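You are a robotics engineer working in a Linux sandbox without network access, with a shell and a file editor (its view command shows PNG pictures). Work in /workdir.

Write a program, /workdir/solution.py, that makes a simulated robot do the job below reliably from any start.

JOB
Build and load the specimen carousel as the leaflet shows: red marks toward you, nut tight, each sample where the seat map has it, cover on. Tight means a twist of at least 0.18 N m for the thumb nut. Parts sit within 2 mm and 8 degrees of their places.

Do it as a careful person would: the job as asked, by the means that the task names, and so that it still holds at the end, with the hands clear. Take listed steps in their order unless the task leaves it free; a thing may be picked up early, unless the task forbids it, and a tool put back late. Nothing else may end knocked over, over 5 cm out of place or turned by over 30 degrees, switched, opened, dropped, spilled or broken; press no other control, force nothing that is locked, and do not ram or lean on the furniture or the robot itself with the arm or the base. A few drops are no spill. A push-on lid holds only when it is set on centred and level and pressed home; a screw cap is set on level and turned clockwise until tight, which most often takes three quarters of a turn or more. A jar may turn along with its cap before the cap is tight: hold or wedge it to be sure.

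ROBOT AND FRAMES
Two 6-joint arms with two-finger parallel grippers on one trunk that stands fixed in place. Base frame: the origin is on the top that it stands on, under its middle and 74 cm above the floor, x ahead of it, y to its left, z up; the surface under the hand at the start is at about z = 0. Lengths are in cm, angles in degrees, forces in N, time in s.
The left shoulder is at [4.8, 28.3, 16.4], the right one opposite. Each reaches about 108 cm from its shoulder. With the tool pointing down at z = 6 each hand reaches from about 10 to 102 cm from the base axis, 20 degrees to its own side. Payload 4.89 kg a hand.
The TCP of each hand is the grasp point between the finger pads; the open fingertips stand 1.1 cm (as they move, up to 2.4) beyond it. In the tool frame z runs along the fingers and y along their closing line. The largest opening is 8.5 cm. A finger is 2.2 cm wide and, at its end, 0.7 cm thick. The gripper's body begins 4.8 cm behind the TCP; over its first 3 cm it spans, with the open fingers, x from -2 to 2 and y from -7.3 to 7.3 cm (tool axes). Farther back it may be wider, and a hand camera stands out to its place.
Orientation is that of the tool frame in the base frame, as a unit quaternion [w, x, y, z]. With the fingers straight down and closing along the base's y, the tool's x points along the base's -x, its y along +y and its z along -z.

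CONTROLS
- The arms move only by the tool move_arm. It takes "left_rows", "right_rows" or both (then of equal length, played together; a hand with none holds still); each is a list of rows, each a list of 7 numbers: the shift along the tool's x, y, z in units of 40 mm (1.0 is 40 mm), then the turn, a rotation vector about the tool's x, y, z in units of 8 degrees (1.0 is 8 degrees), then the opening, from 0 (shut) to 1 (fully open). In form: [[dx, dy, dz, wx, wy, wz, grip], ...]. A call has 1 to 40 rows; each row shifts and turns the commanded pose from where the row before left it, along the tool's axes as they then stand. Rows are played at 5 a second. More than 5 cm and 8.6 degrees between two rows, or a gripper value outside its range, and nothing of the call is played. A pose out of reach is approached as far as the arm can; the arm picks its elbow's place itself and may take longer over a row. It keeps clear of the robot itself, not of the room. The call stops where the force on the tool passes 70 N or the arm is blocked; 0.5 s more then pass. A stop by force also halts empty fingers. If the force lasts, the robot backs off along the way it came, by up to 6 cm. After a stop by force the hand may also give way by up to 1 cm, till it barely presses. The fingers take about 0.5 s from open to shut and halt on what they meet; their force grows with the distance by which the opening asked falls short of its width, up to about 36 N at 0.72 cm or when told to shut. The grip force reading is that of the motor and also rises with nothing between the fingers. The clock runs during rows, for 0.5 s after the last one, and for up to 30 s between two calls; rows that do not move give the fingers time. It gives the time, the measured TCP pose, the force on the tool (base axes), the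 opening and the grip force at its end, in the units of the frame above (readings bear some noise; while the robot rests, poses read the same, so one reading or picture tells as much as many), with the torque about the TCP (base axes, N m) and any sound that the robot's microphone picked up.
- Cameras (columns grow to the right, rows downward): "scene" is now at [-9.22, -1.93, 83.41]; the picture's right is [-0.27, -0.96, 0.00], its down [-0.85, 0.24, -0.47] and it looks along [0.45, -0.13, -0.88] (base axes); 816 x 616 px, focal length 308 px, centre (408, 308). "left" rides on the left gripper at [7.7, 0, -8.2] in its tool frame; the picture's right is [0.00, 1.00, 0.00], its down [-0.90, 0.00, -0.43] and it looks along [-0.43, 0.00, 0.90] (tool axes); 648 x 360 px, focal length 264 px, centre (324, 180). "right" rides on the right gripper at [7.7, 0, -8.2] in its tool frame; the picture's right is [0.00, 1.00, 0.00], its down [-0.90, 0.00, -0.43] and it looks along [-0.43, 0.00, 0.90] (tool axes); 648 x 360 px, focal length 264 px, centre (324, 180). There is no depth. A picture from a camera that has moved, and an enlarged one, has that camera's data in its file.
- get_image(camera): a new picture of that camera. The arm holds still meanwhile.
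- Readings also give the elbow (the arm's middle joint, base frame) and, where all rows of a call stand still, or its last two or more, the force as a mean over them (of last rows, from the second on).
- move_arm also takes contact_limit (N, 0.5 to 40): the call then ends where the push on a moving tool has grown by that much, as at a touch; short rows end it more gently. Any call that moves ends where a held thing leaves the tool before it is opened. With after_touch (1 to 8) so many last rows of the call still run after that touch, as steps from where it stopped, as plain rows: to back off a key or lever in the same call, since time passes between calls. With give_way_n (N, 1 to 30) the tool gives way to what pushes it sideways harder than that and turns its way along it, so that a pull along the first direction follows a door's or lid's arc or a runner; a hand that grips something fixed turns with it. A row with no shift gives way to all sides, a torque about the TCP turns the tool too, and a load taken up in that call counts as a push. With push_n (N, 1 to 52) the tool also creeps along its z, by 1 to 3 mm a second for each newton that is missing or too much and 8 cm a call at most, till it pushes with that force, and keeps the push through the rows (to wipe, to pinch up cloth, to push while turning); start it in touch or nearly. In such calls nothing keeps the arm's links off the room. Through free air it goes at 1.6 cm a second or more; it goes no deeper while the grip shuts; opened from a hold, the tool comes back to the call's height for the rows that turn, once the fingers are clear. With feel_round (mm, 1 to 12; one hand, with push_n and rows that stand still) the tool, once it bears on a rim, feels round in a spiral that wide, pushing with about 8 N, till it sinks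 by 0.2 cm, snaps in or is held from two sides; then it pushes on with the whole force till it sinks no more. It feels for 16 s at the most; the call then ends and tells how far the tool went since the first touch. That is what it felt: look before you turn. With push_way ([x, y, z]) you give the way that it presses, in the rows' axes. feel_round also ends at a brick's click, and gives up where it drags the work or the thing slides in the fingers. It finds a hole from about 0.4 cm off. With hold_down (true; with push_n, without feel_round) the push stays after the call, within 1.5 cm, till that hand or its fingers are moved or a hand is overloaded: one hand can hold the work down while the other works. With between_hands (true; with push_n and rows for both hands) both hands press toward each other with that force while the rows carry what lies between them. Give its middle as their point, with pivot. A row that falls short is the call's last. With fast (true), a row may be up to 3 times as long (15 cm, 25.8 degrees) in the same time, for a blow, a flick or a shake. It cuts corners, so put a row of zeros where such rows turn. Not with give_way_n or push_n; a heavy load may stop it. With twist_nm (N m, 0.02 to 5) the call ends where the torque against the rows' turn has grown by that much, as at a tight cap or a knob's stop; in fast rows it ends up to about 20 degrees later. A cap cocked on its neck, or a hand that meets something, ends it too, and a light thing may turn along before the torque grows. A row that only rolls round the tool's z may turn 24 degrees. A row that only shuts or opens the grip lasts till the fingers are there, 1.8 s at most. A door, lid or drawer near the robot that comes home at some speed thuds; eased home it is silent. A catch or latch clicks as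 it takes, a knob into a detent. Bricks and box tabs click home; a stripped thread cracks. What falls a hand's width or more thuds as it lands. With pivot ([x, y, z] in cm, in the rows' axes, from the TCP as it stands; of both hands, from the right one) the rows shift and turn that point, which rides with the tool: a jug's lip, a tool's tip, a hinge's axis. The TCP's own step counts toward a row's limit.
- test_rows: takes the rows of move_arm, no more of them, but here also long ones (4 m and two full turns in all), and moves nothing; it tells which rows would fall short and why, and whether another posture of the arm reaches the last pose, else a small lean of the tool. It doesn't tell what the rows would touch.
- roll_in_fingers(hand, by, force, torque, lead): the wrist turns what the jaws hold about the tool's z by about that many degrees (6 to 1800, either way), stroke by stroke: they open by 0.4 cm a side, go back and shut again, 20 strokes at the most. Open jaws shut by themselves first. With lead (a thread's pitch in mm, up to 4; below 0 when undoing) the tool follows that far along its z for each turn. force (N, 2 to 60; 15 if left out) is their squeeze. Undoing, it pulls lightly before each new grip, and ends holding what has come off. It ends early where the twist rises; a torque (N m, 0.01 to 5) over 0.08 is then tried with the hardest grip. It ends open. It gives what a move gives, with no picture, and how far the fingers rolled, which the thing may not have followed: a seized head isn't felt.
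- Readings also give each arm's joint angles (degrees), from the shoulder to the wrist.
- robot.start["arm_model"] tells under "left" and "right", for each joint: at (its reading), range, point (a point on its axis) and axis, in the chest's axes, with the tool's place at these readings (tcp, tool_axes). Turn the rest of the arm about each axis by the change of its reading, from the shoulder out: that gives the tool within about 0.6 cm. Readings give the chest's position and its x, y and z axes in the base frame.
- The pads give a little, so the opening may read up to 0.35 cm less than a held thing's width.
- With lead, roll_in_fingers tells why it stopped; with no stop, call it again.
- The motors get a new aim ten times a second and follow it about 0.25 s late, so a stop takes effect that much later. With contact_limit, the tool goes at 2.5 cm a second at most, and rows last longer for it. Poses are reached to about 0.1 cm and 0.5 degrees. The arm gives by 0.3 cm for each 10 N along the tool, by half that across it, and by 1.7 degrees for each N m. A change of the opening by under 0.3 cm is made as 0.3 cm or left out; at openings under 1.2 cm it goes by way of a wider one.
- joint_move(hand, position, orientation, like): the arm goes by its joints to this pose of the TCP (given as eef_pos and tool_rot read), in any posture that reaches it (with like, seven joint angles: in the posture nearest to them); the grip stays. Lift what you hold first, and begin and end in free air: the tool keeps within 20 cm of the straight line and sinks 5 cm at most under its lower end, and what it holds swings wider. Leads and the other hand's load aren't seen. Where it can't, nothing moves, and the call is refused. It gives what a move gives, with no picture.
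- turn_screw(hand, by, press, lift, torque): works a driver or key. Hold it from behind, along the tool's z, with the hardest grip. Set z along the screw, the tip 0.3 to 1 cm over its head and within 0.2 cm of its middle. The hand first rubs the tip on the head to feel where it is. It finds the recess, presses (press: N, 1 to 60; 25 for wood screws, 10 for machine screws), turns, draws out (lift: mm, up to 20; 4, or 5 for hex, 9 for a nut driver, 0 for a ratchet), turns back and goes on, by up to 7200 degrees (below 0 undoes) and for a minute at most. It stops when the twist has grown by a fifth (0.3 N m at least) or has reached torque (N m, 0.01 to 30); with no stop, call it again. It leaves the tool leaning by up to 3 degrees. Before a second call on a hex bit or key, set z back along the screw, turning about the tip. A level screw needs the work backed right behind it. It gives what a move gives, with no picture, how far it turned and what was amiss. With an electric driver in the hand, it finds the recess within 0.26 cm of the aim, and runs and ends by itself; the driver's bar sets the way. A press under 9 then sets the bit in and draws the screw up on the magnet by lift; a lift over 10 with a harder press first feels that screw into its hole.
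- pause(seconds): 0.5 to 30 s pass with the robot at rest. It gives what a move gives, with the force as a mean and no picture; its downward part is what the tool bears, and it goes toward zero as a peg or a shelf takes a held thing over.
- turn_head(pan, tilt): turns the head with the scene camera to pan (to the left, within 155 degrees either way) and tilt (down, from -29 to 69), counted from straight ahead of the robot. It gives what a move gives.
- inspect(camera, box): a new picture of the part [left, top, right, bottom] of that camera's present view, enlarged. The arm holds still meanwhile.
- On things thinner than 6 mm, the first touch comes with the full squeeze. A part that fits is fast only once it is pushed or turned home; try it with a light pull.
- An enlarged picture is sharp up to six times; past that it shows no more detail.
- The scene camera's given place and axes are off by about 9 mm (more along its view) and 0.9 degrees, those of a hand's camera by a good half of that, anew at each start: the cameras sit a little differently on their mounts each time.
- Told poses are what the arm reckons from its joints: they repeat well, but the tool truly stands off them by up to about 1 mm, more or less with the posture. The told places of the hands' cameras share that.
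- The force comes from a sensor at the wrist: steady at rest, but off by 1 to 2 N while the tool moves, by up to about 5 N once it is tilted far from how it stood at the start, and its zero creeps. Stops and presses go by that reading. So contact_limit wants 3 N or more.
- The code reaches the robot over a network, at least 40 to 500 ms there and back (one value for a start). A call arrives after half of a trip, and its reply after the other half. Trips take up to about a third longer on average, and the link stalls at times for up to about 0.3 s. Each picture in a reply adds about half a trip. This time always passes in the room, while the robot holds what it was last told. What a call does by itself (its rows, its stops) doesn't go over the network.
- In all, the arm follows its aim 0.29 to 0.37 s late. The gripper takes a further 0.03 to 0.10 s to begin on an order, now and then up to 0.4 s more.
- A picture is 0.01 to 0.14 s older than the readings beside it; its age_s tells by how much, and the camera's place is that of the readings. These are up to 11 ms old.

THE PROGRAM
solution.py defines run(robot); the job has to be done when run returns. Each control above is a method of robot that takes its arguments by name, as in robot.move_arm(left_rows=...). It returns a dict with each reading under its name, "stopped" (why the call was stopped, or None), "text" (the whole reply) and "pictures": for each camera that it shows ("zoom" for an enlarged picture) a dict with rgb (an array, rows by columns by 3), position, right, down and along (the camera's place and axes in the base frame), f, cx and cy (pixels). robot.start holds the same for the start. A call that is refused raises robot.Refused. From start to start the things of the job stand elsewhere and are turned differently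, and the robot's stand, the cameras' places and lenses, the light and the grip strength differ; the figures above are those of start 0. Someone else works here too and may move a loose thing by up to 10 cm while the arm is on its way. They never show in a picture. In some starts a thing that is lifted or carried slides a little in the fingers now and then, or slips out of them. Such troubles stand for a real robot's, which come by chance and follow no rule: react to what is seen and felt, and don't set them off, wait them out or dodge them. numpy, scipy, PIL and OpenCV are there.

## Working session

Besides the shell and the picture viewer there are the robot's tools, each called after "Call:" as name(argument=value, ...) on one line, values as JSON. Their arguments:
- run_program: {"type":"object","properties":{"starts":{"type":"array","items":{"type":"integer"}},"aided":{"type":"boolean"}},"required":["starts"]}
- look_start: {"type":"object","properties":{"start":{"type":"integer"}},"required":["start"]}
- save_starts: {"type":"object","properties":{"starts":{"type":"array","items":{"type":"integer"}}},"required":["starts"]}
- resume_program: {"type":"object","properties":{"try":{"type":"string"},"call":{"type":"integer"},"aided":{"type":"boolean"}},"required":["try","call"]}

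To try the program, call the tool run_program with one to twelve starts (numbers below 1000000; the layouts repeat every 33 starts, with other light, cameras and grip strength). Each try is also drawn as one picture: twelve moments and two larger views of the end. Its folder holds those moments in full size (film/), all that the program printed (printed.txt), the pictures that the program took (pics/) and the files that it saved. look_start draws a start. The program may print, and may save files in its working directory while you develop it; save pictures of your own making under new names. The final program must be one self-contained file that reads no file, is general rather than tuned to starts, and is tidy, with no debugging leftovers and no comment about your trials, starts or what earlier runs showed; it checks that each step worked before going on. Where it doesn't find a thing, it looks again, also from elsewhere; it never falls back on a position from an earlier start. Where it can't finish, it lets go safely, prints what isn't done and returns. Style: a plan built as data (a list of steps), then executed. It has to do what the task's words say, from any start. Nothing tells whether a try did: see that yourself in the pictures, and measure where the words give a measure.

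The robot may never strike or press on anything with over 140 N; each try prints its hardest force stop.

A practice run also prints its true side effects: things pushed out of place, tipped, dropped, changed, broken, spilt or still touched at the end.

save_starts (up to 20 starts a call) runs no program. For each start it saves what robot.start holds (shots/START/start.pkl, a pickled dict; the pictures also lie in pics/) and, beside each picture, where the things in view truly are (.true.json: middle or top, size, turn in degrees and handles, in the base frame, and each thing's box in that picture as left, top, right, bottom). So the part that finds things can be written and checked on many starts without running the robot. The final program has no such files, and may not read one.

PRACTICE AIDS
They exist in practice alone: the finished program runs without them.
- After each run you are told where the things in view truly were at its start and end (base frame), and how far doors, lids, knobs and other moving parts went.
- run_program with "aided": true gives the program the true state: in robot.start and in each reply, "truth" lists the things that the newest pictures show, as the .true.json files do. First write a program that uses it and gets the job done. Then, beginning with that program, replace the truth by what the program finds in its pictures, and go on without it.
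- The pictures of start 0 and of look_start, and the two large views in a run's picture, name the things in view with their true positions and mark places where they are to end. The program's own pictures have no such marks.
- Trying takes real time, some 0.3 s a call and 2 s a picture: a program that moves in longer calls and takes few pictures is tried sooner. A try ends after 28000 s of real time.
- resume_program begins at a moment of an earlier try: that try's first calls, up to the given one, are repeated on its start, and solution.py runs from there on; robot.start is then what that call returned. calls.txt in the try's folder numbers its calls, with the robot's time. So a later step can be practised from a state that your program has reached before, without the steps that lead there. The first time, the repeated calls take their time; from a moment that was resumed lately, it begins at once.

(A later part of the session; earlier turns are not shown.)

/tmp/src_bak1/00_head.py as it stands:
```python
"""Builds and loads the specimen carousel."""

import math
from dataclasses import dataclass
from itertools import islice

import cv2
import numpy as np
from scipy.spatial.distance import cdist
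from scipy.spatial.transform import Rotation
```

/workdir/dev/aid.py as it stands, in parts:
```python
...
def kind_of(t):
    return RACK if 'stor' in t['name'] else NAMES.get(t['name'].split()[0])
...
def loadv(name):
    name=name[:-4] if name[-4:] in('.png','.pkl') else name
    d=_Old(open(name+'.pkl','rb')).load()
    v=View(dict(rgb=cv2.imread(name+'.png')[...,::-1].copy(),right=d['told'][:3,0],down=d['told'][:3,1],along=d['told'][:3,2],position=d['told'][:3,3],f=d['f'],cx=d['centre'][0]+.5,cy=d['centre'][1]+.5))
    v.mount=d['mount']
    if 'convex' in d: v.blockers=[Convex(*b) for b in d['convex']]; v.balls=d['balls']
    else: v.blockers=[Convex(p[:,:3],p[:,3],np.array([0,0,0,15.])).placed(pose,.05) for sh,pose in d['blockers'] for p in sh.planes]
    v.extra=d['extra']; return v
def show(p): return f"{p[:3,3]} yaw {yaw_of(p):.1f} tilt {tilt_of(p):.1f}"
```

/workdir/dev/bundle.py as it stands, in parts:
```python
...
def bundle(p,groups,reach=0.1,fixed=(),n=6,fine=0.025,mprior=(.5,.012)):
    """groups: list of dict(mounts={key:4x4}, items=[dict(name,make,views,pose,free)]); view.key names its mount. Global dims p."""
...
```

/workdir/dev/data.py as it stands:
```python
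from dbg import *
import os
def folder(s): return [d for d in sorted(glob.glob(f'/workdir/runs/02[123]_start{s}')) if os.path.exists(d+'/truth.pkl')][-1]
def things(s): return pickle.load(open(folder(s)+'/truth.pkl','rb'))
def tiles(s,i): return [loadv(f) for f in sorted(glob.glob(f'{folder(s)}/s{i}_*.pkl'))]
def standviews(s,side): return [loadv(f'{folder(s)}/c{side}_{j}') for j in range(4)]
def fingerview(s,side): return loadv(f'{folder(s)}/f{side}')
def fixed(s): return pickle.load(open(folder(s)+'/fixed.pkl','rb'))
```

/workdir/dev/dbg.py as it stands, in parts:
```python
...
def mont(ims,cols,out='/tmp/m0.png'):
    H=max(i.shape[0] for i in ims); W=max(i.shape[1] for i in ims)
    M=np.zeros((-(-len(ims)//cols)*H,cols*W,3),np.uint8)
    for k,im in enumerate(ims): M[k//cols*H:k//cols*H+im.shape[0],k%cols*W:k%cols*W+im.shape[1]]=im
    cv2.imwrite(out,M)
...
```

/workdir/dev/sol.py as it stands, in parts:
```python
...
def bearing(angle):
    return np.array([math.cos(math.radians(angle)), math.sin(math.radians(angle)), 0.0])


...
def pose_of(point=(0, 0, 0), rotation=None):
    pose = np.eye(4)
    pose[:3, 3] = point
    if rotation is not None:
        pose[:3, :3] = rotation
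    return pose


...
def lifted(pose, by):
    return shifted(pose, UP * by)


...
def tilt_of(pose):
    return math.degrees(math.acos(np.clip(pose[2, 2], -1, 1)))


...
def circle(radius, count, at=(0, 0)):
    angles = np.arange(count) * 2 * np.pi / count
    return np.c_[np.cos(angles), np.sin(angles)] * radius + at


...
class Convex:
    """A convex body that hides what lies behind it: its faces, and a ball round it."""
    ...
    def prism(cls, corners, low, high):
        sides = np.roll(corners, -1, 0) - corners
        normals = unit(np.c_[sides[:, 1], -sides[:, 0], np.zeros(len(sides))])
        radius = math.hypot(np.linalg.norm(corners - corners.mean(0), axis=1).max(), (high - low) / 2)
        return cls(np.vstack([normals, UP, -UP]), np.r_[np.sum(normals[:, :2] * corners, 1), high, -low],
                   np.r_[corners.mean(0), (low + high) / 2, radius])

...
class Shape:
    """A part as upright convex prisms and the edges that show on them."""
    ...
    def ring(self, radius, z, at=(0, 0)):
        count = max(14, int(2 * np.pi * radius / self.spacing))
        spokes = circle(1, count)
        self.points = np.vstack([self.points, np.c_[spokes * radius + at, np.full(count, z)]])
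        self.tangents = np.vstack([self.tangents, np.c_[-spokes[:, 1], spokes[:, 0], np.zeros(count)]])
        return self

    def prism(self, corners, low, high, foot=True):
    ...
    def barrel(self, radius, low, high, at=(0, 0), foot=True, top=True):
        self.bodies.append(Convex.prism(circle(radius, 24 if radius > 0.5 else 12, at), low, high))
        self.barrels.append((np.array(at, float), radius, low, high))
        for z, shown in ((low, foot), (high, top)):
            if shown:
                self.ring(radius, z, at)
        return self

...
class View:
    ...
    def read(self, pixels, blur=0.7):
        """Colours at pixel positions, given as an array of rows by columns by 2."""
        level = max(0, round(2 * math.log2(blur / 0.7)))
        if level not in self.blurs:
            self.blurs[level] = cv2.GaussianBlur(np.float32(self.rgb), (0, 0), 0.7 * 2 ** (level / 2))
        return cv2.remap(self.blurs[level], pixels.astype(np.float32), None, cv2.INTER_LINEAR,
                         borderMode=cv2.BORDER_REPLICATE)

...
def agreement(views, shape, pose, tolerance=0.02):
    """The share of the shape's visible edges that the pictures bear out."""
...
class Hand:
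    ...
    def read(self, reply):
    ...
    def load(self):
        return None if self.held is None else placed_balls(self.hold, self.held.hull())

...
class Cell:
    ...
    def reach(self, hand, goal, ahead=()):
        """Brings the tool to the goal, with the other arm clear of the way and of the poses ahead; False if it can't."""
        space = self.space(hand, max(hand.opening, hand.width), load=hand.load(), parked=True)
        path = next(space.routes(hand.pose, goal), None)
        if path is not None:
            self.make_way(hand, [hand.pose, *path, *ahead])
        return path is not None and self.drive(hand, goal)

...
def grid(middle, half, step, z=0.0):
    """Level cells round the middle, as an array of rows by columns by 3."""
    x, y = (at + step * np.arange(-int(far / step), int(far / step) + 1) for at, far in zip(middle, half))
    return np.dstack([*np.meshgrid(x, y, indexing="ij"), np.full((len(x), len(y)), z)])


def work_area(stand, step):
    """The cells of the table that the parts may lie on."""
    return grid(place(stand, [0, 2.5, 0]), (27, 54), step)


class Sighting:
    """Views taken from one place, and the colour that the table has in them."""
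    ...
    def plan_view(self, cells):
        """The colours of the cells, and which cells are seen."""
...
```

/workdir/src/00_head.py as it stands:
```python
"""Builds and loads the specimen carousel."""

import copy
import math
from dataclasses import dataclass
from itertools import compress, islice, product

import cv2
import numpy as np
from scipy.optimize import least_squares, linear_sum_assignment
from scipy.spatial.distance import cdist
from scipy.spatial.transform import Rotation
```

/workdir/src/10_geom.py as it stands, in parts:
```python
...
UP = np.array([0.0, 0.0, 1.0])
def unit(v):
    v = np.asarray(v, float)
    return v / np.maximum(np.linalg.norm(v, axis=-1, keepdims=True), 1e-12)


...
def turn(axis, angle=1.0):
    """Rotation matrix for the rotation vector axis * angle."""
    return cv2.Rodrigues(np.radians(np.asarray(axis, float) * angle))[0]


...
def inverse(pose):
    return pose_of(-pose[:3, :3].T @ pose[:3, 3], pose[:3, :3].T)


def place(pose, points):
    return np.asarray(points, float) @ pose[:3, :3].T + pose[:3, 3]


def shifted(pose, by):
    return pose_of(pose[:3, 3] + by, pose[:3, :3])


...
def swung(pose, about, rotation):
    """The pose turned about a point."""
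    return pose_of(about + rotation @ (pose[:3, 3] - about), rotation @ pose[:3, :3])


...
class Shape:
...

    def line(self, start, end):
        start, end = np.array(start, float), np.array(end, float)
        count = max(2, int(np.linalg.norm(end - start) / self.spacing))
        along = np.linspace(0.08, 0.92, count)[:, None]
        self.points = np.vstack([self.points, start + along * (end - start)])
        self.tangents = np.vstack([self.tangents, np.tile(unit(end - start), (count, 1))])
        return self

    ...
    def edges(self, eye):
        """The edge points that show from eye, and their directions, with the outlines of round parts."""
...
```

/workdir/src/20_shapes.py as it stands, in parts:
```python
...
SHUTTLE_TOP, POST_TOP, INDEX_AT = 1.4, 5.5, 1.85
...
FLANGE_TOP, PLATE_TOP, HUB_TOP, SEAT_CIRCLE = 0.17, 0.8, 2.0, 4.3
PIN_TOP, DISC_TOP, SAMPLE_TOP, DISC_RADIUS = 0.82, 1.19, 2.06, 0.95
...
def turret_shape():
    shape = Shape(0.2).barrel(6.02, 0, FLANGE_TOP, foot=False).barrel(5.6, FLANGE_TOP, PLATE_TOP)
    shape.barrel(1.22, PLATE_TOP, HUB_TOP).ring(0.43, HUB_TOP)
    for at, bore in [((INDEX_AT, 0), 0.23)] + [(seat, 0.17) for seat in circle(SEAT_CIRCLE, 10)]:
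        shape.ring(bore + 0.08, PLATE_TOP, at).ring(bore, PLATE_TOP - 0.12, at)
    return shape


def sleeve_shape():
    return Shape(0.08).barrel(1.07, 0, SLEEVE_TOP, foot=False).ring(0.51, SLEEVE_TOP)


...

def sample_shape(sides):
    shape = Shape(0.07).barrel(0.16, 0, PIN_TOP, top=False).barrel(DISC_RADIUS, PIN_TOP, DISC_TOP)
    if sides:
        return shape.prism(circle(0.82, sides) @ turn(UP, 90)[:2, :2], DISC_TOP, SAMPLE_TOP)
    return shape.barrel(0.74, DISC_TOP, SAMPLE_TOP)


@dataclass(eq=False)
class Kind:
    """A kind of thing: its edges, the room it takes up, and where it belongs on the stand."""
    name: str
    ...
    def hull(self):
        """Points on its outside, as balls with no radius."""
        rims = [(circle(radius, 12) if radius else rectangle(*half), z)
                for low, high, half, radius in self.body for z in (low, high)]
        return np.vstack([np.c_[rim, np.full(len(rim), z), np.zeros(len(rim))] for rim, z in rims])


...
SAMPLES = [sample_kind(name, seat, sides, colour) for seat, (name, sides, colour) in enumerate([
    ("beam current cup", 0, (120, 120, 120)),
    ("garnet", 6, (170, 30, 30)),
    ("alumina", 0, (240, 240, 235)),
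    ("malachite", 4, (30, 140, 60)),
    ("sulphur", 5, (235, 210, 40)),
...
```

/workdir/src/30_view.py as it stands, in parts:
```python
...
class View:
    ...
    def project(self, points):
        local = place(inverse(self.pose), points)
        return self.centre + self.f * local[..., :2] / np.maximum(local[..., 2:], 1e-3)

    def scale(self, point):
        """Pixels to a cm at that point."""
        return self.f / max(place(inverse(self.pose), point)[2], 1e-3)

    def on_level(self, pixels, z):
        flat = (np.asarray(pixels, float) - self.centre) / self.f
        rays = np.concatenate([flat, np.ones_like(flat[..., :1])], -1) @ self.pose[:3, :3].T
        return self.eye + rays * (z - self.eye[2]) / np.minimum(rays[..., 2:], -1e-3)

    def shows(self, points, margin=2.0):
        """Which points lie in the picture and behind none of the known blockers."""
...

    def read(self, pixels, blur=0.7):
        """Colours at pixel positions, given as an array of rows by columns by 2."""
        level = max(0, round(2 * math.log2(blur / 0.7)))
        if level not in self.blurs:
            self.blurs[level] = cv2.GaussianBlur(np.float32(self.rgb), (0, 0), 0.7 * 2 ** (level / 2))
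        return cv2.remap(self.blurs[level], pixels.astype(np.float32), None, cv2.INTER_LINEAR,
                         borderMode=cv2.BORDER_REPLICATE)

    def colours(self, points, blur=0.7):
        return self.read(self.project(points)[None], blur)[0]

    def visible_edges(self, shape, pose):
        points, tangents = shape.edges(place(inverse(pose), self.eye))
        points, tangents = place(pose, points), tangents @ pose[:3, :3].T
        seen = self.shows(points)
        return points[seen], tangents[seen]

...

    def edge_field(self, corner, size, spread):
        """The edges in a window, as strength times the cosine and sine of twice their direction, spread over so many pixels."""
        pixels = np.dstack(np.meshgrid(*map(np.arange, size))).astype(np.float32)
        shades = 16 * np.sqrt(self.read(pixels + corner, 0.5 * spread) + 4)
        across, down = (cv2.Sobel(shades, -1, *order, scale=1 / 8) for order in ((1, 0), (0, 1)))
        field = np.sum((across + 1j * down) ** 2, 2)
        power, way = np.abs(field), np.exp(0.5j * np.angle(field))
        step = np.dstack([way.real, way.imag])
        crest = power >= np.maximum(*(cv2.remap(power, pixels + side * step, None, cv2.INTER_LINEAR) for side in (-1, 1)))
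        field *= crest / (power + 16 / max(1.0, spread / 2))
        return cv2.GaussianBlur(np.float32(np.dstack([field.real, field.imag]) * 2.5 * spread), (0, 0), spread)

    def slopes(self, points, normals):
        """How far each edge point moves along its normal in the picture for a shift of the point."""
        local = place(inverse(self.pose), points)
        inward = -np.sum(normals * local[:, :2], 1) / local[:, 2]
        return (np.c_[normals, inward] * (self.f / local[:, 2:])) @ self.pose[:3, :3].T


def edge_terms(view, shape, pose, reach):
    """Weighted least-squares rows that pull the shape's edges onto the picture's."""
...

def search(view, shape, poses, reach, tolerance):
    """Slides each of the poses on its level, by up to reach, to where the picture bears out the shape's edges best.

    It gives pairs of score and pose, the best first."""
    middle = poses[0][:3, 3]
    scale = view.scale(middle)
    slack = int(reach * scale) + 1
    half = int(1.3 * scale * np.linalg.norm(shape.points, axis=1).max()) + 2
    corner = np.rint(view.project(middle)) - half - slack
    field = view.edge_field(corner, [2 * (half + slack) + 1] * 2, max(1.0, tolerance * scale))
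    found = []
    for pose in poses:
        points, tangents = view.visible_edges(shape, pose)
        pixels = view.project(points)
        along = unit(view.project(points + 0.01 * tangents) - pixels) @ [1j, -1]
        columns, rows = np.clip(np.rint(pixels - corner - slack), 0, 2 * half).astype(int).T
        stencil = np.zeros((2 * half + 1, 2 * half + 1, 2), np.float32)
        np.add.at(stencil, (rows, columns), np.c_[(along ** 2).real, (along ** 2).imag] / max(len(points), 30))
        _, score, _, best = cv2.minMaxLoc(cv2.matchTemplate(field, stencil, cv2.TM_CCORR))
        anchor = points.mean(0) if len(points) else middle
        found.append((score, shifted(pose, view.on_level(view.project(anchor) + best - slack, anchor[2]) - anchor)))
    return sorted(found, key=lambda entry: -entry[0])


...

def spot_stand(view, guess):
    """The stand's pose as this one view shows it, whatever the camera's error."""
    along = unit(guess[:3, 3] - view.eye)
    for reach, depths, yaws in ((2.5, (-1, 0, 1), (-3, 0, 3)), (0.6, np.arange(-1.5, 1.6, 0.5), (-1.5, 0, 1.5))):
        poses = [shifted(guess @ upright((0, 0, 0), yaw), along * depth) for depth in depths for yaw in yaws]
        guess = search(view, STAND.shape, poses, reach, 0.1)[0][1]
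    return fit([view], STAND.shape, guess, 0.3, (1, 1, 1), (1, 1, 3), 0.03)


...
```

View /tmp/m0.png

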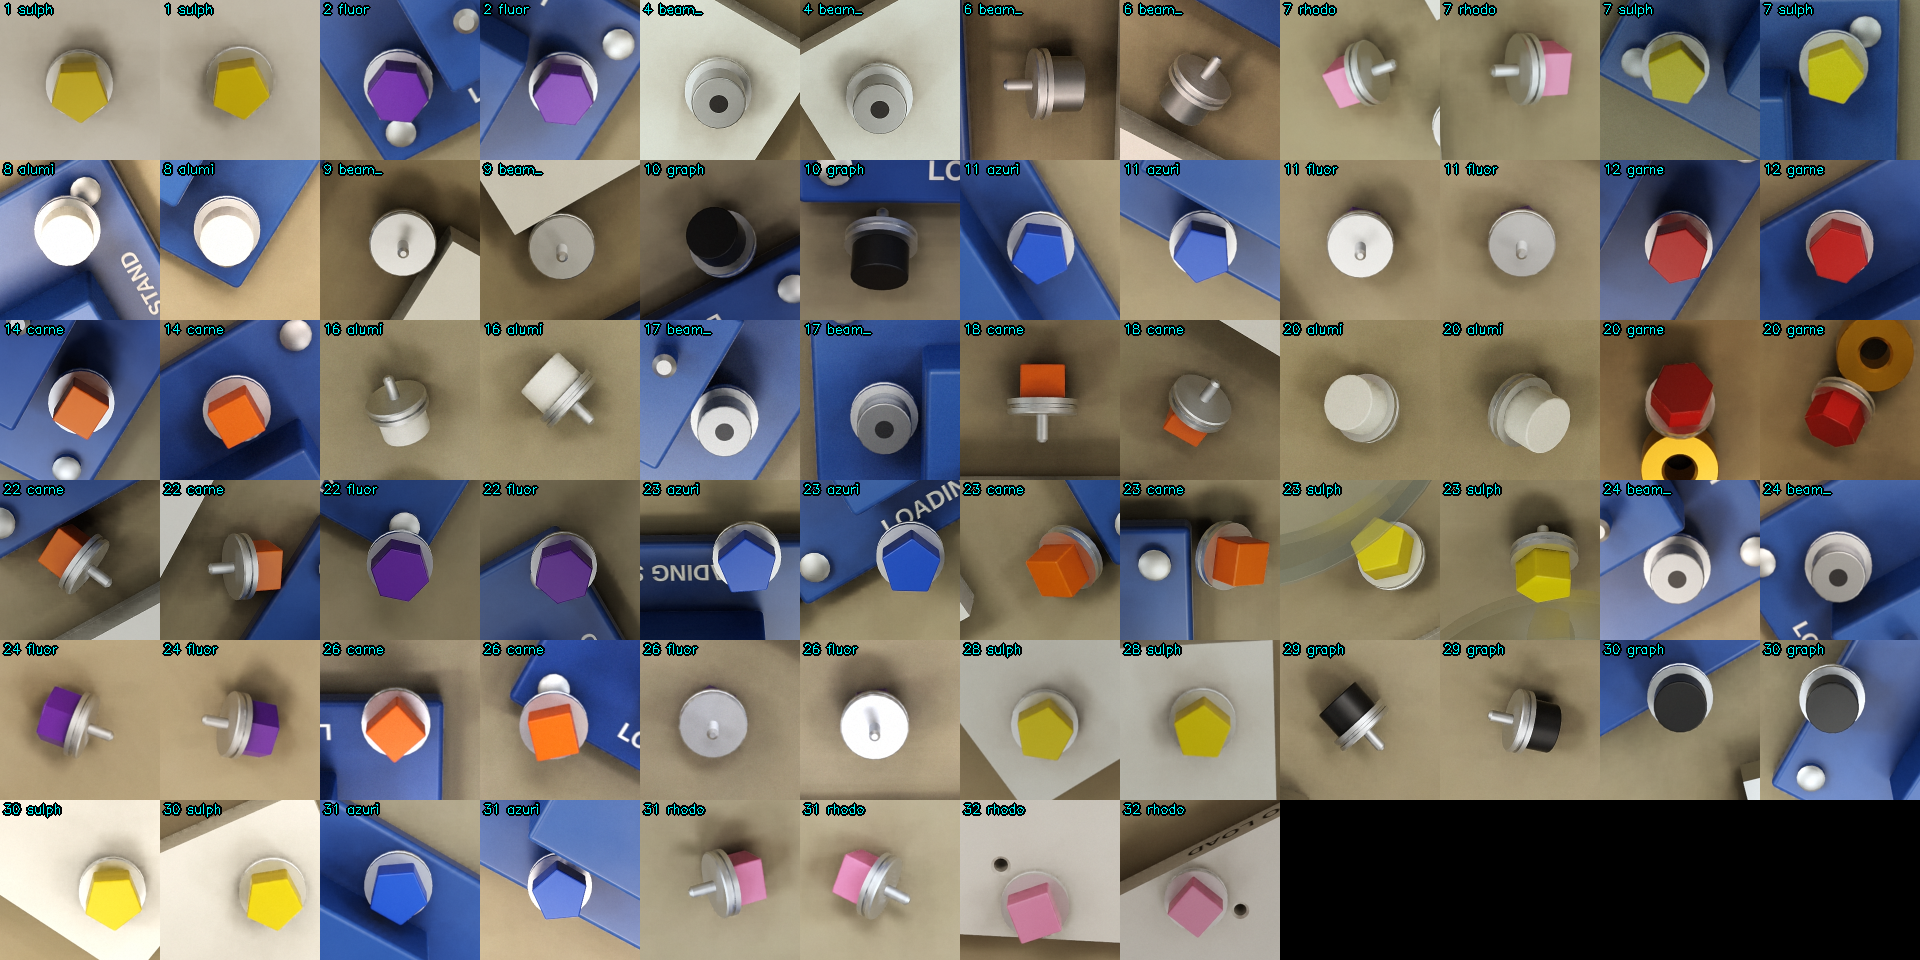

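```bash
cd /workdir && python3 - <<'EOF'
f='/workdir/src/20_shapes.py'; s=open(f).read()
s=s.replace('''    shape = Shape(0.2).barrel(6.02, 0, FLANGE_TOP, foot=False).barrel(5.6, FLANGE_TOP, PLATE_TOP)
    shape.barrel(1.22, PLATE_TOP, HUB_TOP).ring(0.43, HUB_TOP)''','''    sunk = PLATE_TOP - 0.12
    shape = Shape(0.2).barrel(6.02, 0, FLANGE_TOP, foot=False).barrel(5.6, FLANGE_TOP, sunk, top=False)
    shape.ring(5.59, PLATE_TOP).barrel(1.22, PLATE_TOP, HUB_TOP).ring(0.43, HUB_TOP)''').replace('ring(bore, PLATE_TOP - 0.12, at)','ring(bore, sunk, at)')
open(f,'w').write(s)
EOF
cat >> dev/data.py <<'EOF'
CAL=pickle.load(open('/workdir/dev/cal.pkl','rb'))
def load_sightings(s):
    st=CAL[s,'left'][1]; out=[]
    for i in range(4):
        V=tiles(s,i)
        for v in V: v.mount=CAL[s,v.extra[0]][0]
        out.append(Sighting(V,work_area(st,3)))
    return st,out
EOF
cat > /tmp/a.py <<'EOF'
import sys; sys.path.insert(0,'/workdir/dev')
from data import *
ims=[]
for s in (23,):
    st,S=load_sightings(s); cells=work_area(st,.125)+UP*1.2
    for x in S:
        t=time.time(); c,seen=x.plan_view(cells); print(time.time()-t,x.table); ims.append(c[::-1,::-1,::-1].astype(np.uint8))
mont(ims,2)
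EOF
python3 /tmp/a.py
```

```text
0.6971371173858643 [153.054 144.477 116.881]
0.6080782413482666 [175.314 160.412 128.113]
0.8421812057495117 [156.099 144.427 111.791]
0.8211278915405273 [163.826 151.068 116.853]
```

View /tmp/m0.png

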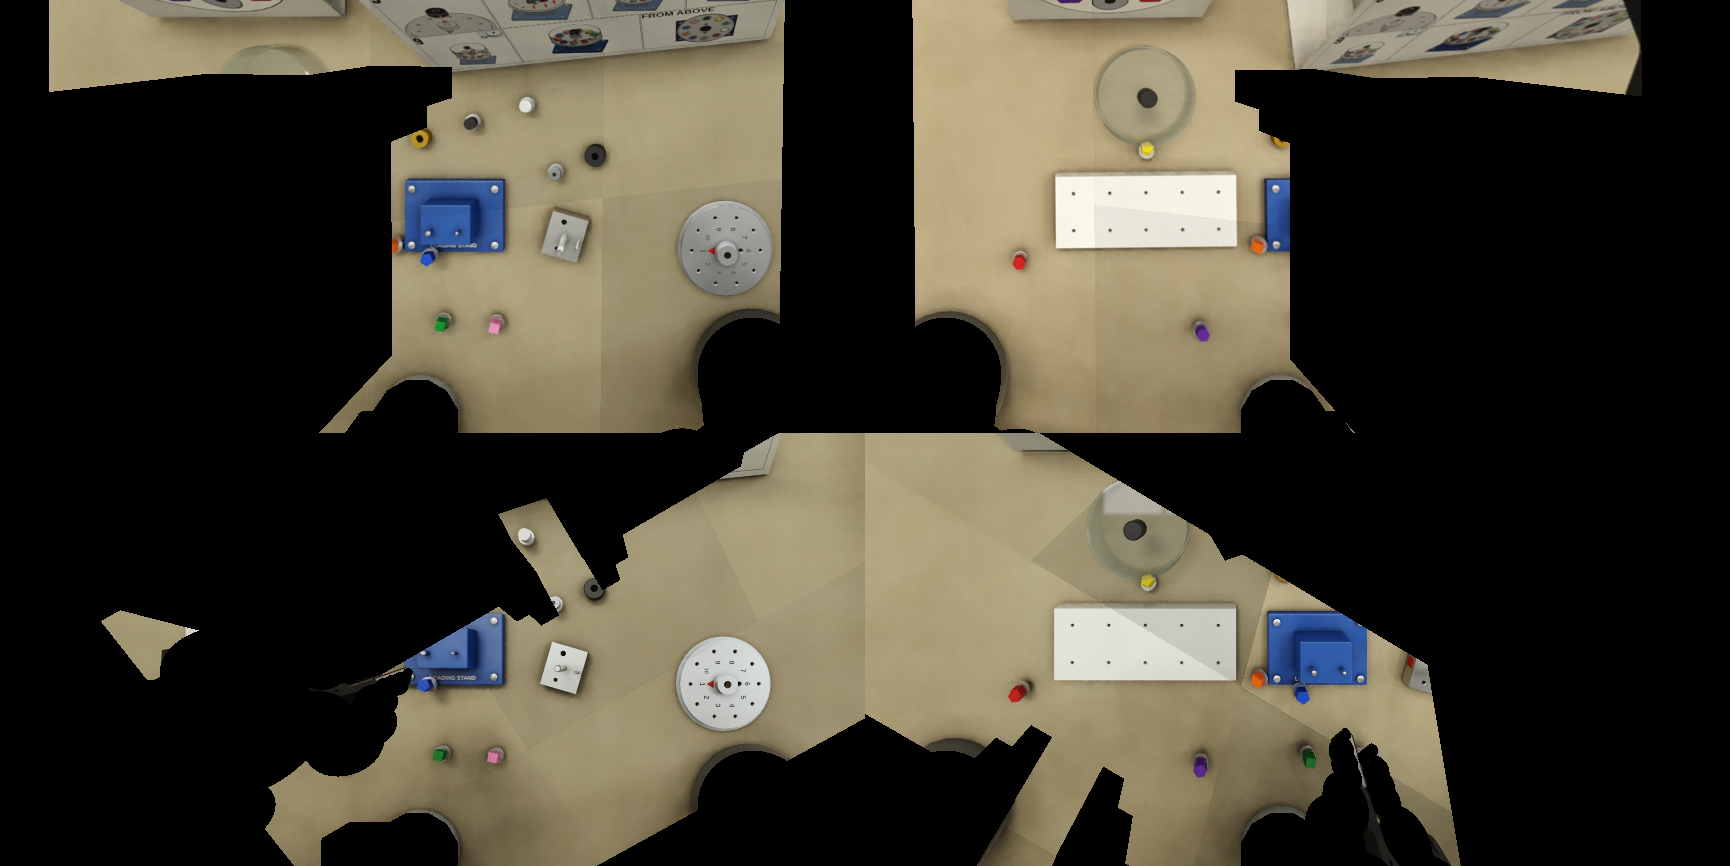

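```bash
cd /workdir && ls runs/022_start0/pics | head -20; head -20 runs/022_start0/calls.txt | cut -c1-150; cat runs/022_start0/pics/$(ls runs/022_start0/pics | grep json | sed -n 4p)
```

```text
000_left.json
000_left.png
000_right.json
000_right.png
000_scene.json
000_scene.png
008_zoom.json
008_zoom.png
009_zoom.json
009_zoom.png
010_zoom.json
010_zoom.png
011_zoom.json
011_zoom.png
012_zoom.json
012_zoom.png
013_zoom.json
013_zoom.png
014_zoom.json
014_zoom.png
1 1.3 s move_arm
2 2.6 s move_arm
3 2.7 s test_rows
4 5.9 s move_arm
5 6.0 s test_rows
6 9.3 s move_arm
7 9.4 s inspect
8 9.5 s inspect
9 9.9 s inspect
10 10.0 s inspect
11 10.3 s inspect
12 10.4 s inspect
13 10.5 s inspect
14 10.6 s inspect
15 10.7 s inspect
16 10.8 s inspect
17 11.0 s inspect
18 11.1 s inspect
19 11.1 s inspect
20 11.2 s inspect
{"position": [49.93, -28.49, 59.11], "right": [-1.0, -0.0025, 0.0001], "down": [-0.0022, 0.953, 0.3033], "along": [-0.0009, 0.3032, -0.953], "f": 264.4, "cx": 324.0, "cy": 180.0, "age_s": 0.043}
```

```bash
cd /workdir && python3 - <<'EOF'
f='/workdir/src/30_view.py'; s=open(f).read()
a=s.index('    def edge_field('); b=s.index('    def slopes(')
s=s[:a]+s[b:]
a=s.index('def search('); b=s.index('def spot_stand(')
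s=s[:a]+'''def edge_field(colours, spread, wanted=True):
    """The edges in a picture, spread over so many pixels: strength times the cosine and sine of twice the direction."""
    shades = 16 * np.sqrt(colours + 4)
    across, down = (cv2.Sobel(shades, -1, *order, scale=1 / 8) for order in ((1, 0), (0, 1)))
    field = np.sum((across + 1j * down) ** 2, 2)
    power, way = np.abs(field), np.exp(0.5j * np.angle(field))
    pixels, step = np.dstack(np.indices(power.shape)[::-1]), np.dstack([way.real, way.imag])
    beside = [cv2.remap(power, np.float32(pixels + side * step), None, cv2.INTER_LINEAR) for side in (-1, 1)]
    field *= wanted * (power >= np.maximum(*beside)) / (power + 16)
    return cv2.GaussianBlur(np.float32(np.dstack([field.real, field.imag]) * 2.5 * spread), (0, 0), spread)


def correlate(field, offsets, directions, half):
    """For each place at least half a stencil inside the field: how many of the edge points round it lie on edges."""
    columns, rows = np.clip(np.rint(offsets) + half, 0, 2 * half).astype(int).T
    doubled = (unit(directions) @ [1j, -1]) ** 2
    stencil = np.zeros((2 * half + 1, 2 * half + 1, 2), np.float32)
    np.add.at(stencil, (rows, columns), np.c_[doubled.real, doubled.imag])
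    return cv2.matchTemplate(field, stencil, cv2.TM_CCORR)


def search(view, shape, poses, reach, tolerance):
    """The one of the poses whose edges the picture bears out best, once slid on its level by up to reach."""
    middle = np.mean([place(pose, shape.middle) for pose in poses], 0)
    centre, stride = view.project(middle), max(1.0, tolerance * view.scale(middle) / 1.2)
    scale = view.scale(middle) / stride
    half = int(1.3 * scale * np.linalg.norm(shape.points - shape.middle, axis=1).max()) + 2
    slack = int(reach * scale) + 1
    window = np.dstack(np.indices([2 * (half + slack) + 1] * 2)[::-1]) - half - slack
    field = edge_field(view.read(centre + window * stride, 0.6 * stride), 1.2)
    best, found = 0.0, poses[0]
    for pose in poses:
        points, tangents = view.visible_edges(shape, pose)
        if len(points) < 5:
            continue
        pixels = view.project(points)
        scores = correlate(field, (pixels - centre) / stride, view.project(points + 0.01 * tangents) - pixels, half)
        _, score, _, at = cv2.minMaxLoc(scores / max(len(points), len(shape.points) / 4))
        if score > best:
            anchor = points.mean(0)
            moved = view.on_level(view.project(anchor) + np.subtract(at, slack) * stride, anchor[2])
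            best, found = score, shifted(pose, moved - anchor)
    return found


def fit(views, shape, pose, reach, shift=(1, 1, 0.001), swing=(0.01, 0.01, 30), finest=0.02):
    """Moves the pose till the shape's edges lie on the pictures'.

    shift and swing say how far the first pose may be off, along and about the base's axes."""
    stiffness = 1 / np.r_[shift, np.radians(swing)] ** 2
    moved = np.zeros(6)
    rounds = int(2.5 * math.log2(max(reach / finest, 1.0))) + 3
    for span in np.maximum(reach * 0.5 ** (np.arange(rounds) / 2.5), finest):
        normal, pull, middle = np.diag(stiffness), -stiffness * moved, place(pose, shape.middle)
        for view in views:
            points, slopes, offsets = edge_terms(view, shape, pose, span)
            rows = np.c_[slopes, np.cross(points - middle, slopes)]
            normal, pull = normal + rows.T @ rows, pull + rows.T @ offsets
        step = np.linalg.solve(normal, pull)
        moved += step
        pose = shifted(swung(pose, middle, turn(np.degrees(step[3:]))), step[:3])
    return pose


'''+s[b:]
s=s.replace("guess = search(view, STAND.shape, poses, reach, 0.1)[0][1]","guess = search(view, STAND.shape, poses, reach, 0.1)")
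s=s.replace('''        return self.f / max(place(inverse(self.pose), point)[2], 1e-3)
''','''        return self.f / np.maximum(place(inverse(self.pose), point)[..., 2], 1e-3)
''')
s=s.replace('''    def read(self, pixels''','''    def resolves(self, points):
        """Which points show from near and steeply enough to make out small things."""
        steep = unit(self.eye - points)[:, 2]
        return self.shows(points, 12) & (steep > 0.65) & (self.scale(points) * np.sqrt(np.abs(steep)) > 5)

    def read(self, pixels''')
s=s.replace('''    def colours(self, points, blur=0.7):
        return self.read(self.project(points)[None], blur)[0]
''','''    def colours(self, points, blur=0.7):
        return self.read(self.project(points)[None], blur)[0]

    def plan_view(self, cells):
        """The colours of a grid's cells, and which of them show."""
        return self.read(self.project(cells)), self.shows(cells.reshape(-1, 3)).reshape(cells.shape[:2])
''')
open(f,'w').write(s)

f='/workdir/src/10_geom.py'; s=open(f).read()
s=s.replace('''    def line(self, start, end):''','''    @cached_property
    def middle(self):
        return UP * (self.points[:, 2].min() + self.points[:, 2].max()) / 2

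    def line(self, start, end):''')
open(f,'w').write(s)
f='/workdir/src/00_head.py'; s=open(f).read()
s=s.replace('from itertools','from functools import cache, cached_property\nfrom itertools')
open(f,'w').write(s)
EOF
cat > /tmp/a.py <<'EOF'
import sys; sys.path.insert(0,'/workdir/dev')
from data import *
R=CAL; ims=[]
D='/workdir/runs/007_start0/'
for n in ['stub_right_0','stub_right_3','stage_right_0','stage_right_2','beam_left_0','beam_left_1','thumb_right_0','thumb_right_1','height_right_0','height_right_1']:
    ims.append(cv2.imread(D+n+'.png')[:,84:564])
mont(ims,4)
v=loadv('/workdir/runs/017_start0/turret_pick'); v.mount=R[0,'left'][0]
p=fit([v],TURRET.shape,v.extra['pose'],.3); cells=grid((0,0),(3,3),.02,PLATE_TOP); c=v.read(v.project(place(p,cells)))
red=(c[...,0]>1.6*c[...,1]); P=cells[red]; print(P.min(0),P.max(0)); 
for x in np.arange(-2.4,-1.1,.2): q=P[abs(P[:,0]-x)<.02]; print(x,q[:,1].min() if len(q) else None,q[:,1].max() if len(q) else None)
EOF
python3 /tmp/a.py
```

```text
[-2.24 -0.3   0.8 ] [1.86 0.42 0.8 ]
-2.4 None None
-2.1999999999999997 -0.06 0.06
-1.9999999999999996 -0.18 0.16
-1.7999999999999994 -0.26 0.26
-1.5999999999999992 -0.14 0.36
-1.399999999999999 None None
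-1.1999999999999988 None None
```

View /tmp/m0.png

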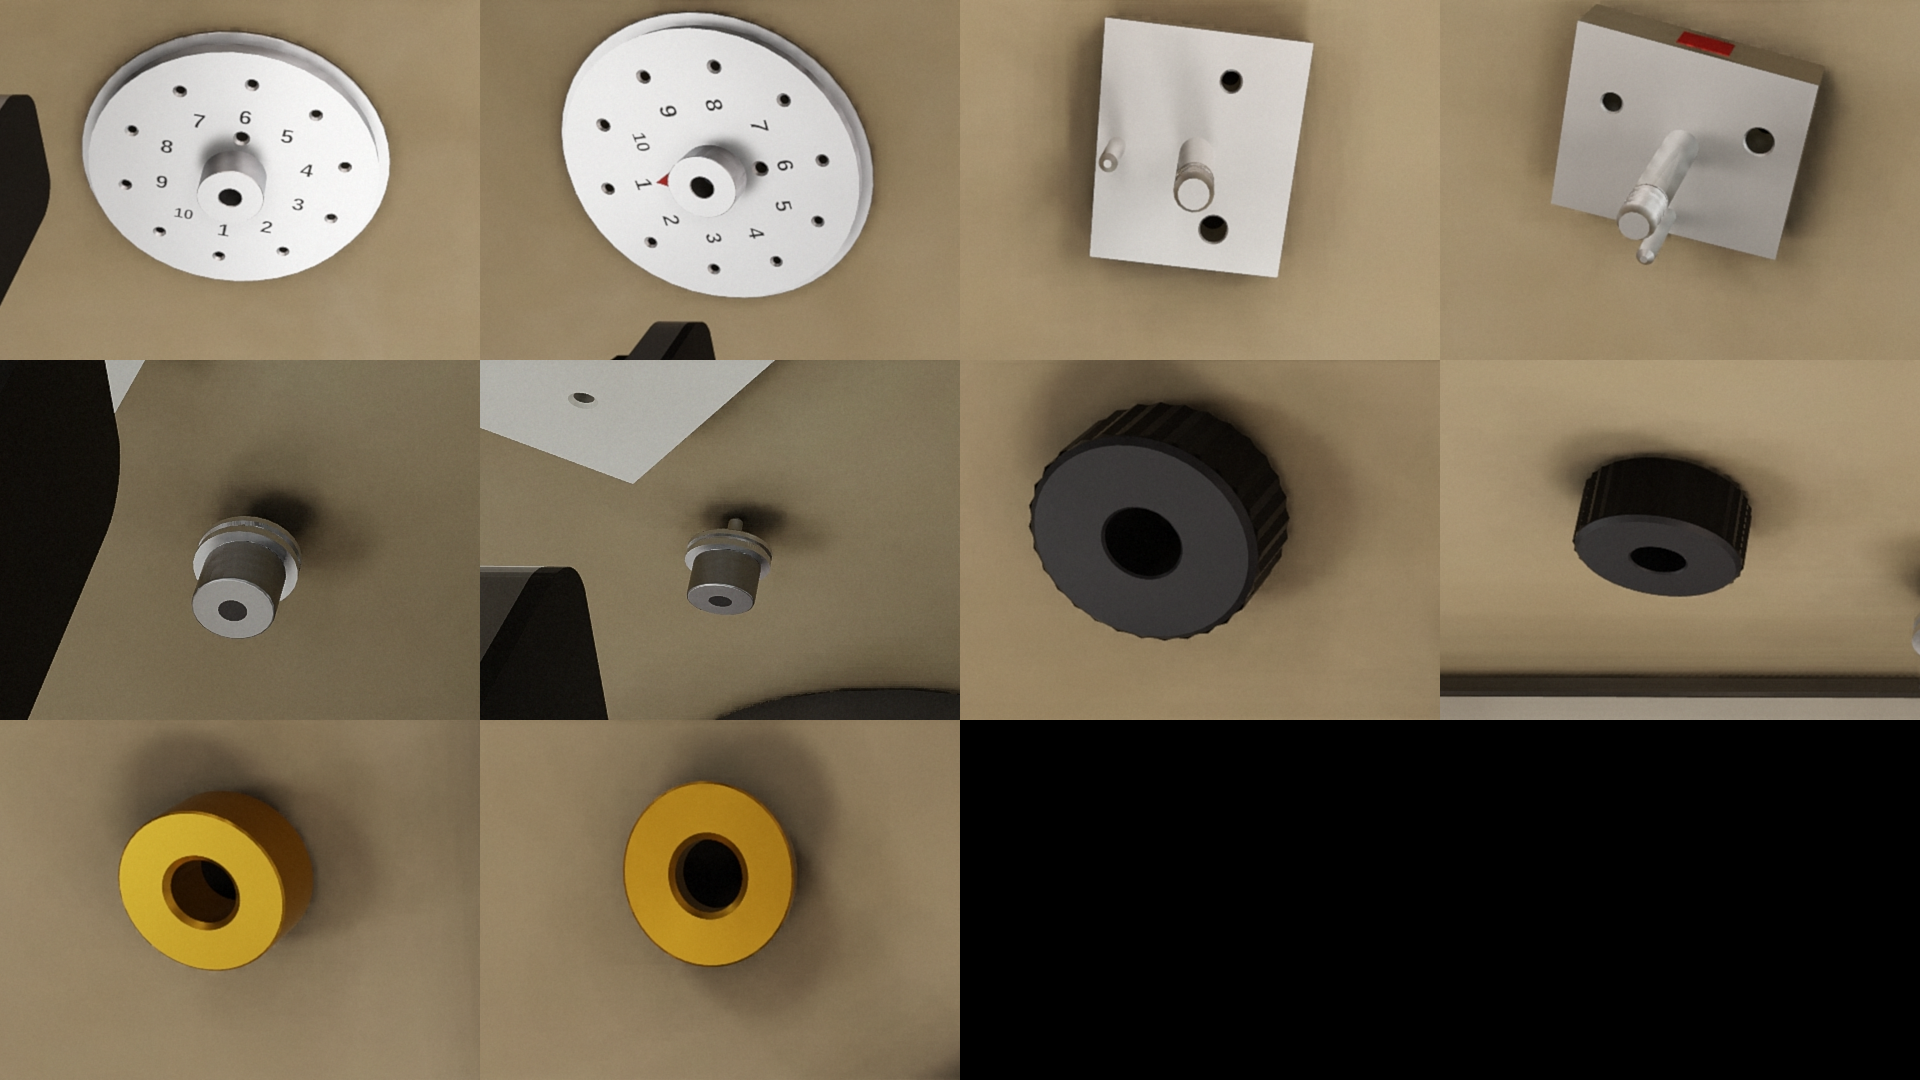

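```bash
cd /workdir && python3 - <<'EOF'
f='/workdir/src/20_shapes.py'; s=open(f).read()
s=s.replace('''def sleeve_shape():''','''def turret_marks():
    """What tells the turret's seats apart: the index hole and the red arrow."""
    shape = Shape(0.07).ring(0.31, PLATE_TOP, (INDEX_AT, 0)).ring(0.23, PLATE_TOP - 0.12, (INDEX_AT, 0))
    for side in (-1, 1):
        shape.line([-2.3, 0, PLATE_TOP], [-1.35, side * 0.5, PLATE_TOP])
    shape.bodies.append(Convex.prism(circle(1.22, 24), PLATE_TOP, HUB_TOP))
    return shape


def sleeve_shape():''')
s=s.replace('''def sample_shape(sides):
    shape = Shape(0.07).barrel(0.16, 0, PIN_TOP, top=False).barrel(DISC_RADIUS, PIN_TOP, DISC_TOP)
    if sides:
        return shape.prism(circle(0.82, sides) @ turn(UP, 90)[:2, :2], DISC_TOP, SAMPLE_TOP)
    return shape.barrel(0.74, DISC_TOP, SAMPLE_TOP)
''','''@cache
def sample_shape(sides):
    """With so many sides to its crystal: 0 for a round one, and None for the cup."""
    shape = Shape(0.07).barrel(0.16, 0, PIN_TOP, top=False).barrel(DISC_RADIUS, PIN_TOP, DISC_TOP)
    if sides is None:
        return shape.barrel(0.74, DISC_TOP, SAMPLE_TOP).ring(0.27, SAMPLE_TOP)
    if sides:
        return shape.prism(circle(0.82, sides) @ turn(UP, 90)[:2, :2], DISC_TOP, SAMPLE_TOP)
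    return shape.barrel(0.74, DISC_TOP, SAMPLE_TOP)
''').replace('("beam current cup", 0,','("beam current cup", None,')
open(f,'w').write(s)
EOF
cat > dev/m5.py <<'EOF'
from bundle import *
def sample(n,name):
    def make(p):
        s=Shape(.07).barrel(p['pin'],p['p0'],p['d0'],top=False).barrel(p['dr'],p['d0'],p['d1']).ring(p['dr'],p['gz'])
        if n: return s.prism(circle(p['c'+name],n)@turn(UP,90)[:2,:2],p['d1'],p['t'+name])
        s.barrel(p['c'+name],p['d1'],p['t'+name])
        return s.ring(p['dot'],p['t'+name]) if name=='beam' else s
    return make
p=dict(pin=.16,p0=0.05,d0=.82,d1=1.19,dr=.95,gz=1.0,dot=.27); MK={}
for k in SAMPLES:
    n=k.name.split()[0]; sides=round(360/k.period) if k.period else 0; MK[k]=sample(sides,n); p['c'+n]=.82 if sides else .74; p['t'+n]=2.06
def rests(k,t):
    tilt=t['tilt']; R=[turn(bearing(a),tilt)@turn(UP,sp) for a in (range(0,360,15) if 5<tilt<175 else [0]) for sp in (np.arange(0,k.period,12) if k.period else [0])]
    return [shifted(pose_of((0,0,0),r),np.array(t['centre'])-r@(UP*1.03)) for r in R]
Gs=[]
for s in range(33):
    T={kind_of(t):t for t in things(s).values()}; items=[]
    for f in sorted(glob.glob(folder(s)+'/near_*_0.png')):
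        k=NAMES[f.split('near_')[1].split('_')[0]]; V=[loadv(f),loadv(f[:-5]+'1')]
        for v in V: v.key=v.extra[0]; v.mount=CAL[s,v.key][0]
        t=time.time(); P=[search(v,k.shape,rests(k,T[k]),1,.05) for v in V]; t=time.time()-t
        flat=not 5<T[k]['tilt']<175; sw=(.01,.01,15) if flat else (15,15,15)
        P=[fit([v],k.shape,q,.15,(1,1,.3),sw) for v,q in zip(V,P)]
        print(s,k.name[:5],T[k]['tilt'],T[k]['foot_top_z'],[(round(tilt_of(q)),(k.middle(q)-T[k]['centre']).round(2).tolist(),round(agreement([v],k.shape,q),2)) for v,q in zip(V,P)],'%.1f'%t)
        for v,q in zip(V,P): items.append(dict(name=k.name,make=MK[k],views=[v],pose=q,free=[1,1,.02]+([1e-7,1e-7,.1] if flat else [.1]*3)))
        for g in items[-2:]: g['pose']=fit(g['views'],k.shape,lifted(g['pose'],(T[k]['foot_top_z'][0]-place(g['pose'],k.hull()[:,:3])[:,2].min()) if flat else 0),.15,(1,1,.001),sw)
    if items: Gs.append(dict(mounts={k:CAL[s,k][0] for k in ('right','left')},items=items))
p=bundle(p,Gs,0.06,n=8,fine=.02,mprior=(1e-6,1e-7))
EOF
export OMP_NUM_THREADS=1 OPENBLAS_NUM_THREADS=1; time python3 dev/m5.py
```

```text
1 sulph 0 [0.9, 2.9] [(0, [0.03, 0.01, -0.02], 0.85), (0, [0.0, 0.03, -0.12], 0.73)] 0.0
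2 fluor 0 [1.0, 3.1] [(0, [0.08, 0.06, 0.1], 0.86), (0, [0.06, 0.09, 0.03], 0.83)] 0.0
4 beam  0 [0.9, 2.9] [(0, [0.02, -0.07, -0.09], 0.82), (0, [-0.01, -0.04, -0.03], 0.86)] 0.0
6 beam  102 [-0.6, 2.4] [(102, [0.04, -0.03, 0.07], 0.73), (102, [0.05, -0.04, 0.05], 0.79)] 0.1
7 rhodo 112 [-0.7, 2.6] [(112, [-0.02, 0.04, 0.1], 0.72), (112, [0.01, 0.02, 0.11], 0.77)] 0.7
7 sulph 0 [1.0, 3.1] [(0, [-0.01, 0.05, 0.05], 0.88), (0, [0.01, 0.03, 0.09], 0.87)] 0.0
8 alumi 0 [1.0, 3.1] [(0, [-0.01, 0.02, 0.07], 0.83), (0, [-0.01, 0.0, 0.06], 0.86)] 0.0
9 beam  180 [0.0, 2.1] [(180, [0.21, 0.19, -0.79], 0.87), (180, [-0.08, -0.1, -0.27], 0.73)] 0.0
10 graph 41 [-0.7, 2.3] [(41, [0.08, 0.01, -0.0], 0.9), (41, [0.01, 0.02, -0.05], 0.82)] 0.1
11 azuri 0 [1.0, 3.1] [(0, [0.0, -0.02, 0.04], 0.85), (0, [-0.03, 0.02, 0.07], 0.9)] 0.0
11 fluor 180 [0.0, 2.1] [(180, [0.15, 0.22, -0.75], 0.8), (180, [-0.05, -0.06, -0.23], 0.7)] 0.0
12 garne 0 [1.0, 3.1] [(0, [-0.0, -0.05, 0.06], 0.85), (0, [-0.04, -0.02, 0.06], 0.87)] 0.0
14 carne 0 [1.0, 3.1] [(0, [-0.03, -0.04, 0.01], 0.9), (0, [0.0, 0.0, 0.01], 0.9)] 0.0
16 alumi 103 [-0.2, 2.1] [(103, [0.09, -0.12, 0.05], 0.73), (101, [0.19, -0.12, 0.28], 0.67)] 0.1
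17 beam  0 [1.0, 3.1] [(0, [-0.01, 0.01, 0.06], 0.78), (0, [-0.02, 0.03, 0.02], 0.85)] 0.0
18 carne 112 [-0.7, 2.6] [(111, [-0.03, -0.02, 0.2], 0.73), (112, [-0.0, -0.0, 0.05], 0.85)] 0.8
20 alumi 41 [-0.8, 2.5] [(41, [-0.0, -0.04, -0.03], 0.79), (41, [0.03, -0.04, -0.02], 0.85)] 0.1
20 garne 43 [-0.7, 2.4] [(43, [0.09, -0.03, -0.0], 0.86), (44, [0.01, -0.06, 0.04], 0.78)] 0.5
22 carne 111 [-0.7, 2.6] [(112, [-0.08, -0.02, 0.17], 0.85), (111, [-0.03, -0.01, 0.11], 0.85)] 0.7
22 fluor 0 [1.0, 3.1] [(0, [0.05, 0.07, 0.15], 0.84), (0, [-0.03, -0.0, 0.09], 0.86)] 0.0
23 azuri 0 [1.0, 3.1] [(0, [-0.03, -0.04, 0.06], 0.86), (0, [-0.0, -0.06, 0.06], 0.9)] 0.0
23 carne 41 [-0.8, 2.5] [(41, [-0.01, -0.05, 0.01], 0.87), (40, [-0.02, -0.08, 0.01], 0.92)] 0.8
23 sulph 41 [-0.8, 2.5] [(41, [-0.01, -0.09, 0.07], 0.89), (41, [-0.03, -0.1, 0.06], 0.85)] 0.6
24 beam  0 [1.0, 3.1] [(0, [0.06, 0.03, 0.07], 0.77), (0, [-0.0, -0.01, -0.0], 0.85)] 0.0
24 fluor 104 [-0.6, 2.5] [(105, [0.1, 0.02, 0.31], 0.63), (104, [0.1, -0.05, 0.14], 0.71)] 0.5
26 carne 0 [1.0, 3.1] [(0, [0.03, 0.03, 0.06], 0.84), (0, [-0.03, -0.03, 0.03], 0.84)] 0.0
26 fluor 180 [0.0, 2.1] [(180, [0.04, -0.03, 0.01], 0.67), (180, [0.27, 0.02, -0.62], 0.77)] 0.0
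28 sulph 0 [0.9, 2.9] [(0, [-0.06, 0.07, -0.1], 0.81), (0, [-0.01, -0.02, -0.22], 0.7)] 0.0
29 graph 102 [-0.4, 2.2] [(101, [0.02, 0.01, 0.2], 0.72), (102, [-0.1, -0.02, 0.15], 0.76)] 0.1
30 graph 0 [1.0, 3.1] [(0, [0.07, -0.05, -0.02], 0.9), (0, [0.09, -0.02, 0.04], 0.88)] 0.0
30 sulph 0 [0.9, 2.9] [(0, [-0.03, 0.03, -0.05], 0.83), (0, [-0.04, -0.04, -0.1], 0.72)] 0.0
31 azuri 0 [1.0, 3.1] [(0, [-0.05, 0.03, 0.02], 0.86), (0, [0.05, 0.03, -0.02], 0.81)] 0.0
31 rhodo 112 [-0.7, 2.6] [(113, [0.01, -0.01, 0.07], 0.76), (112, [-0.05, 0.06, 0.13], 0.67)] 0.7
32 rhodo 0 [0.9, 2.9] [(0, [-0.12, 0.02, -0.08], 0.62), (0, [-0.03, -0.03, -0.09], 0.77)] 0.0
pin=0.159 p0=0.086 d0=0.838 d1=1.201 dr=0.950 gz=1.053 dot=0.253 cbeam=0.740 tbeam=2.073 cgarnet=0.824 tgarnet=2.047 calumina=0.743 talumina=2.075 cmalachite=0.820 tmalachite=2.060 csulphur=0.817 tsulphur=2.062 cgraphite=0.739 tgraphite=2.076 crhodonite=0.815 trhodonite=2.088 cazurite=0.817 tazurite=2.073 ccarnelian=0.815 tcarnelian=2.081 cfluorite=0.825 tfluorite=2.074
real	0m11.525s
user	0m11.202s
sys	0m0.284s
```

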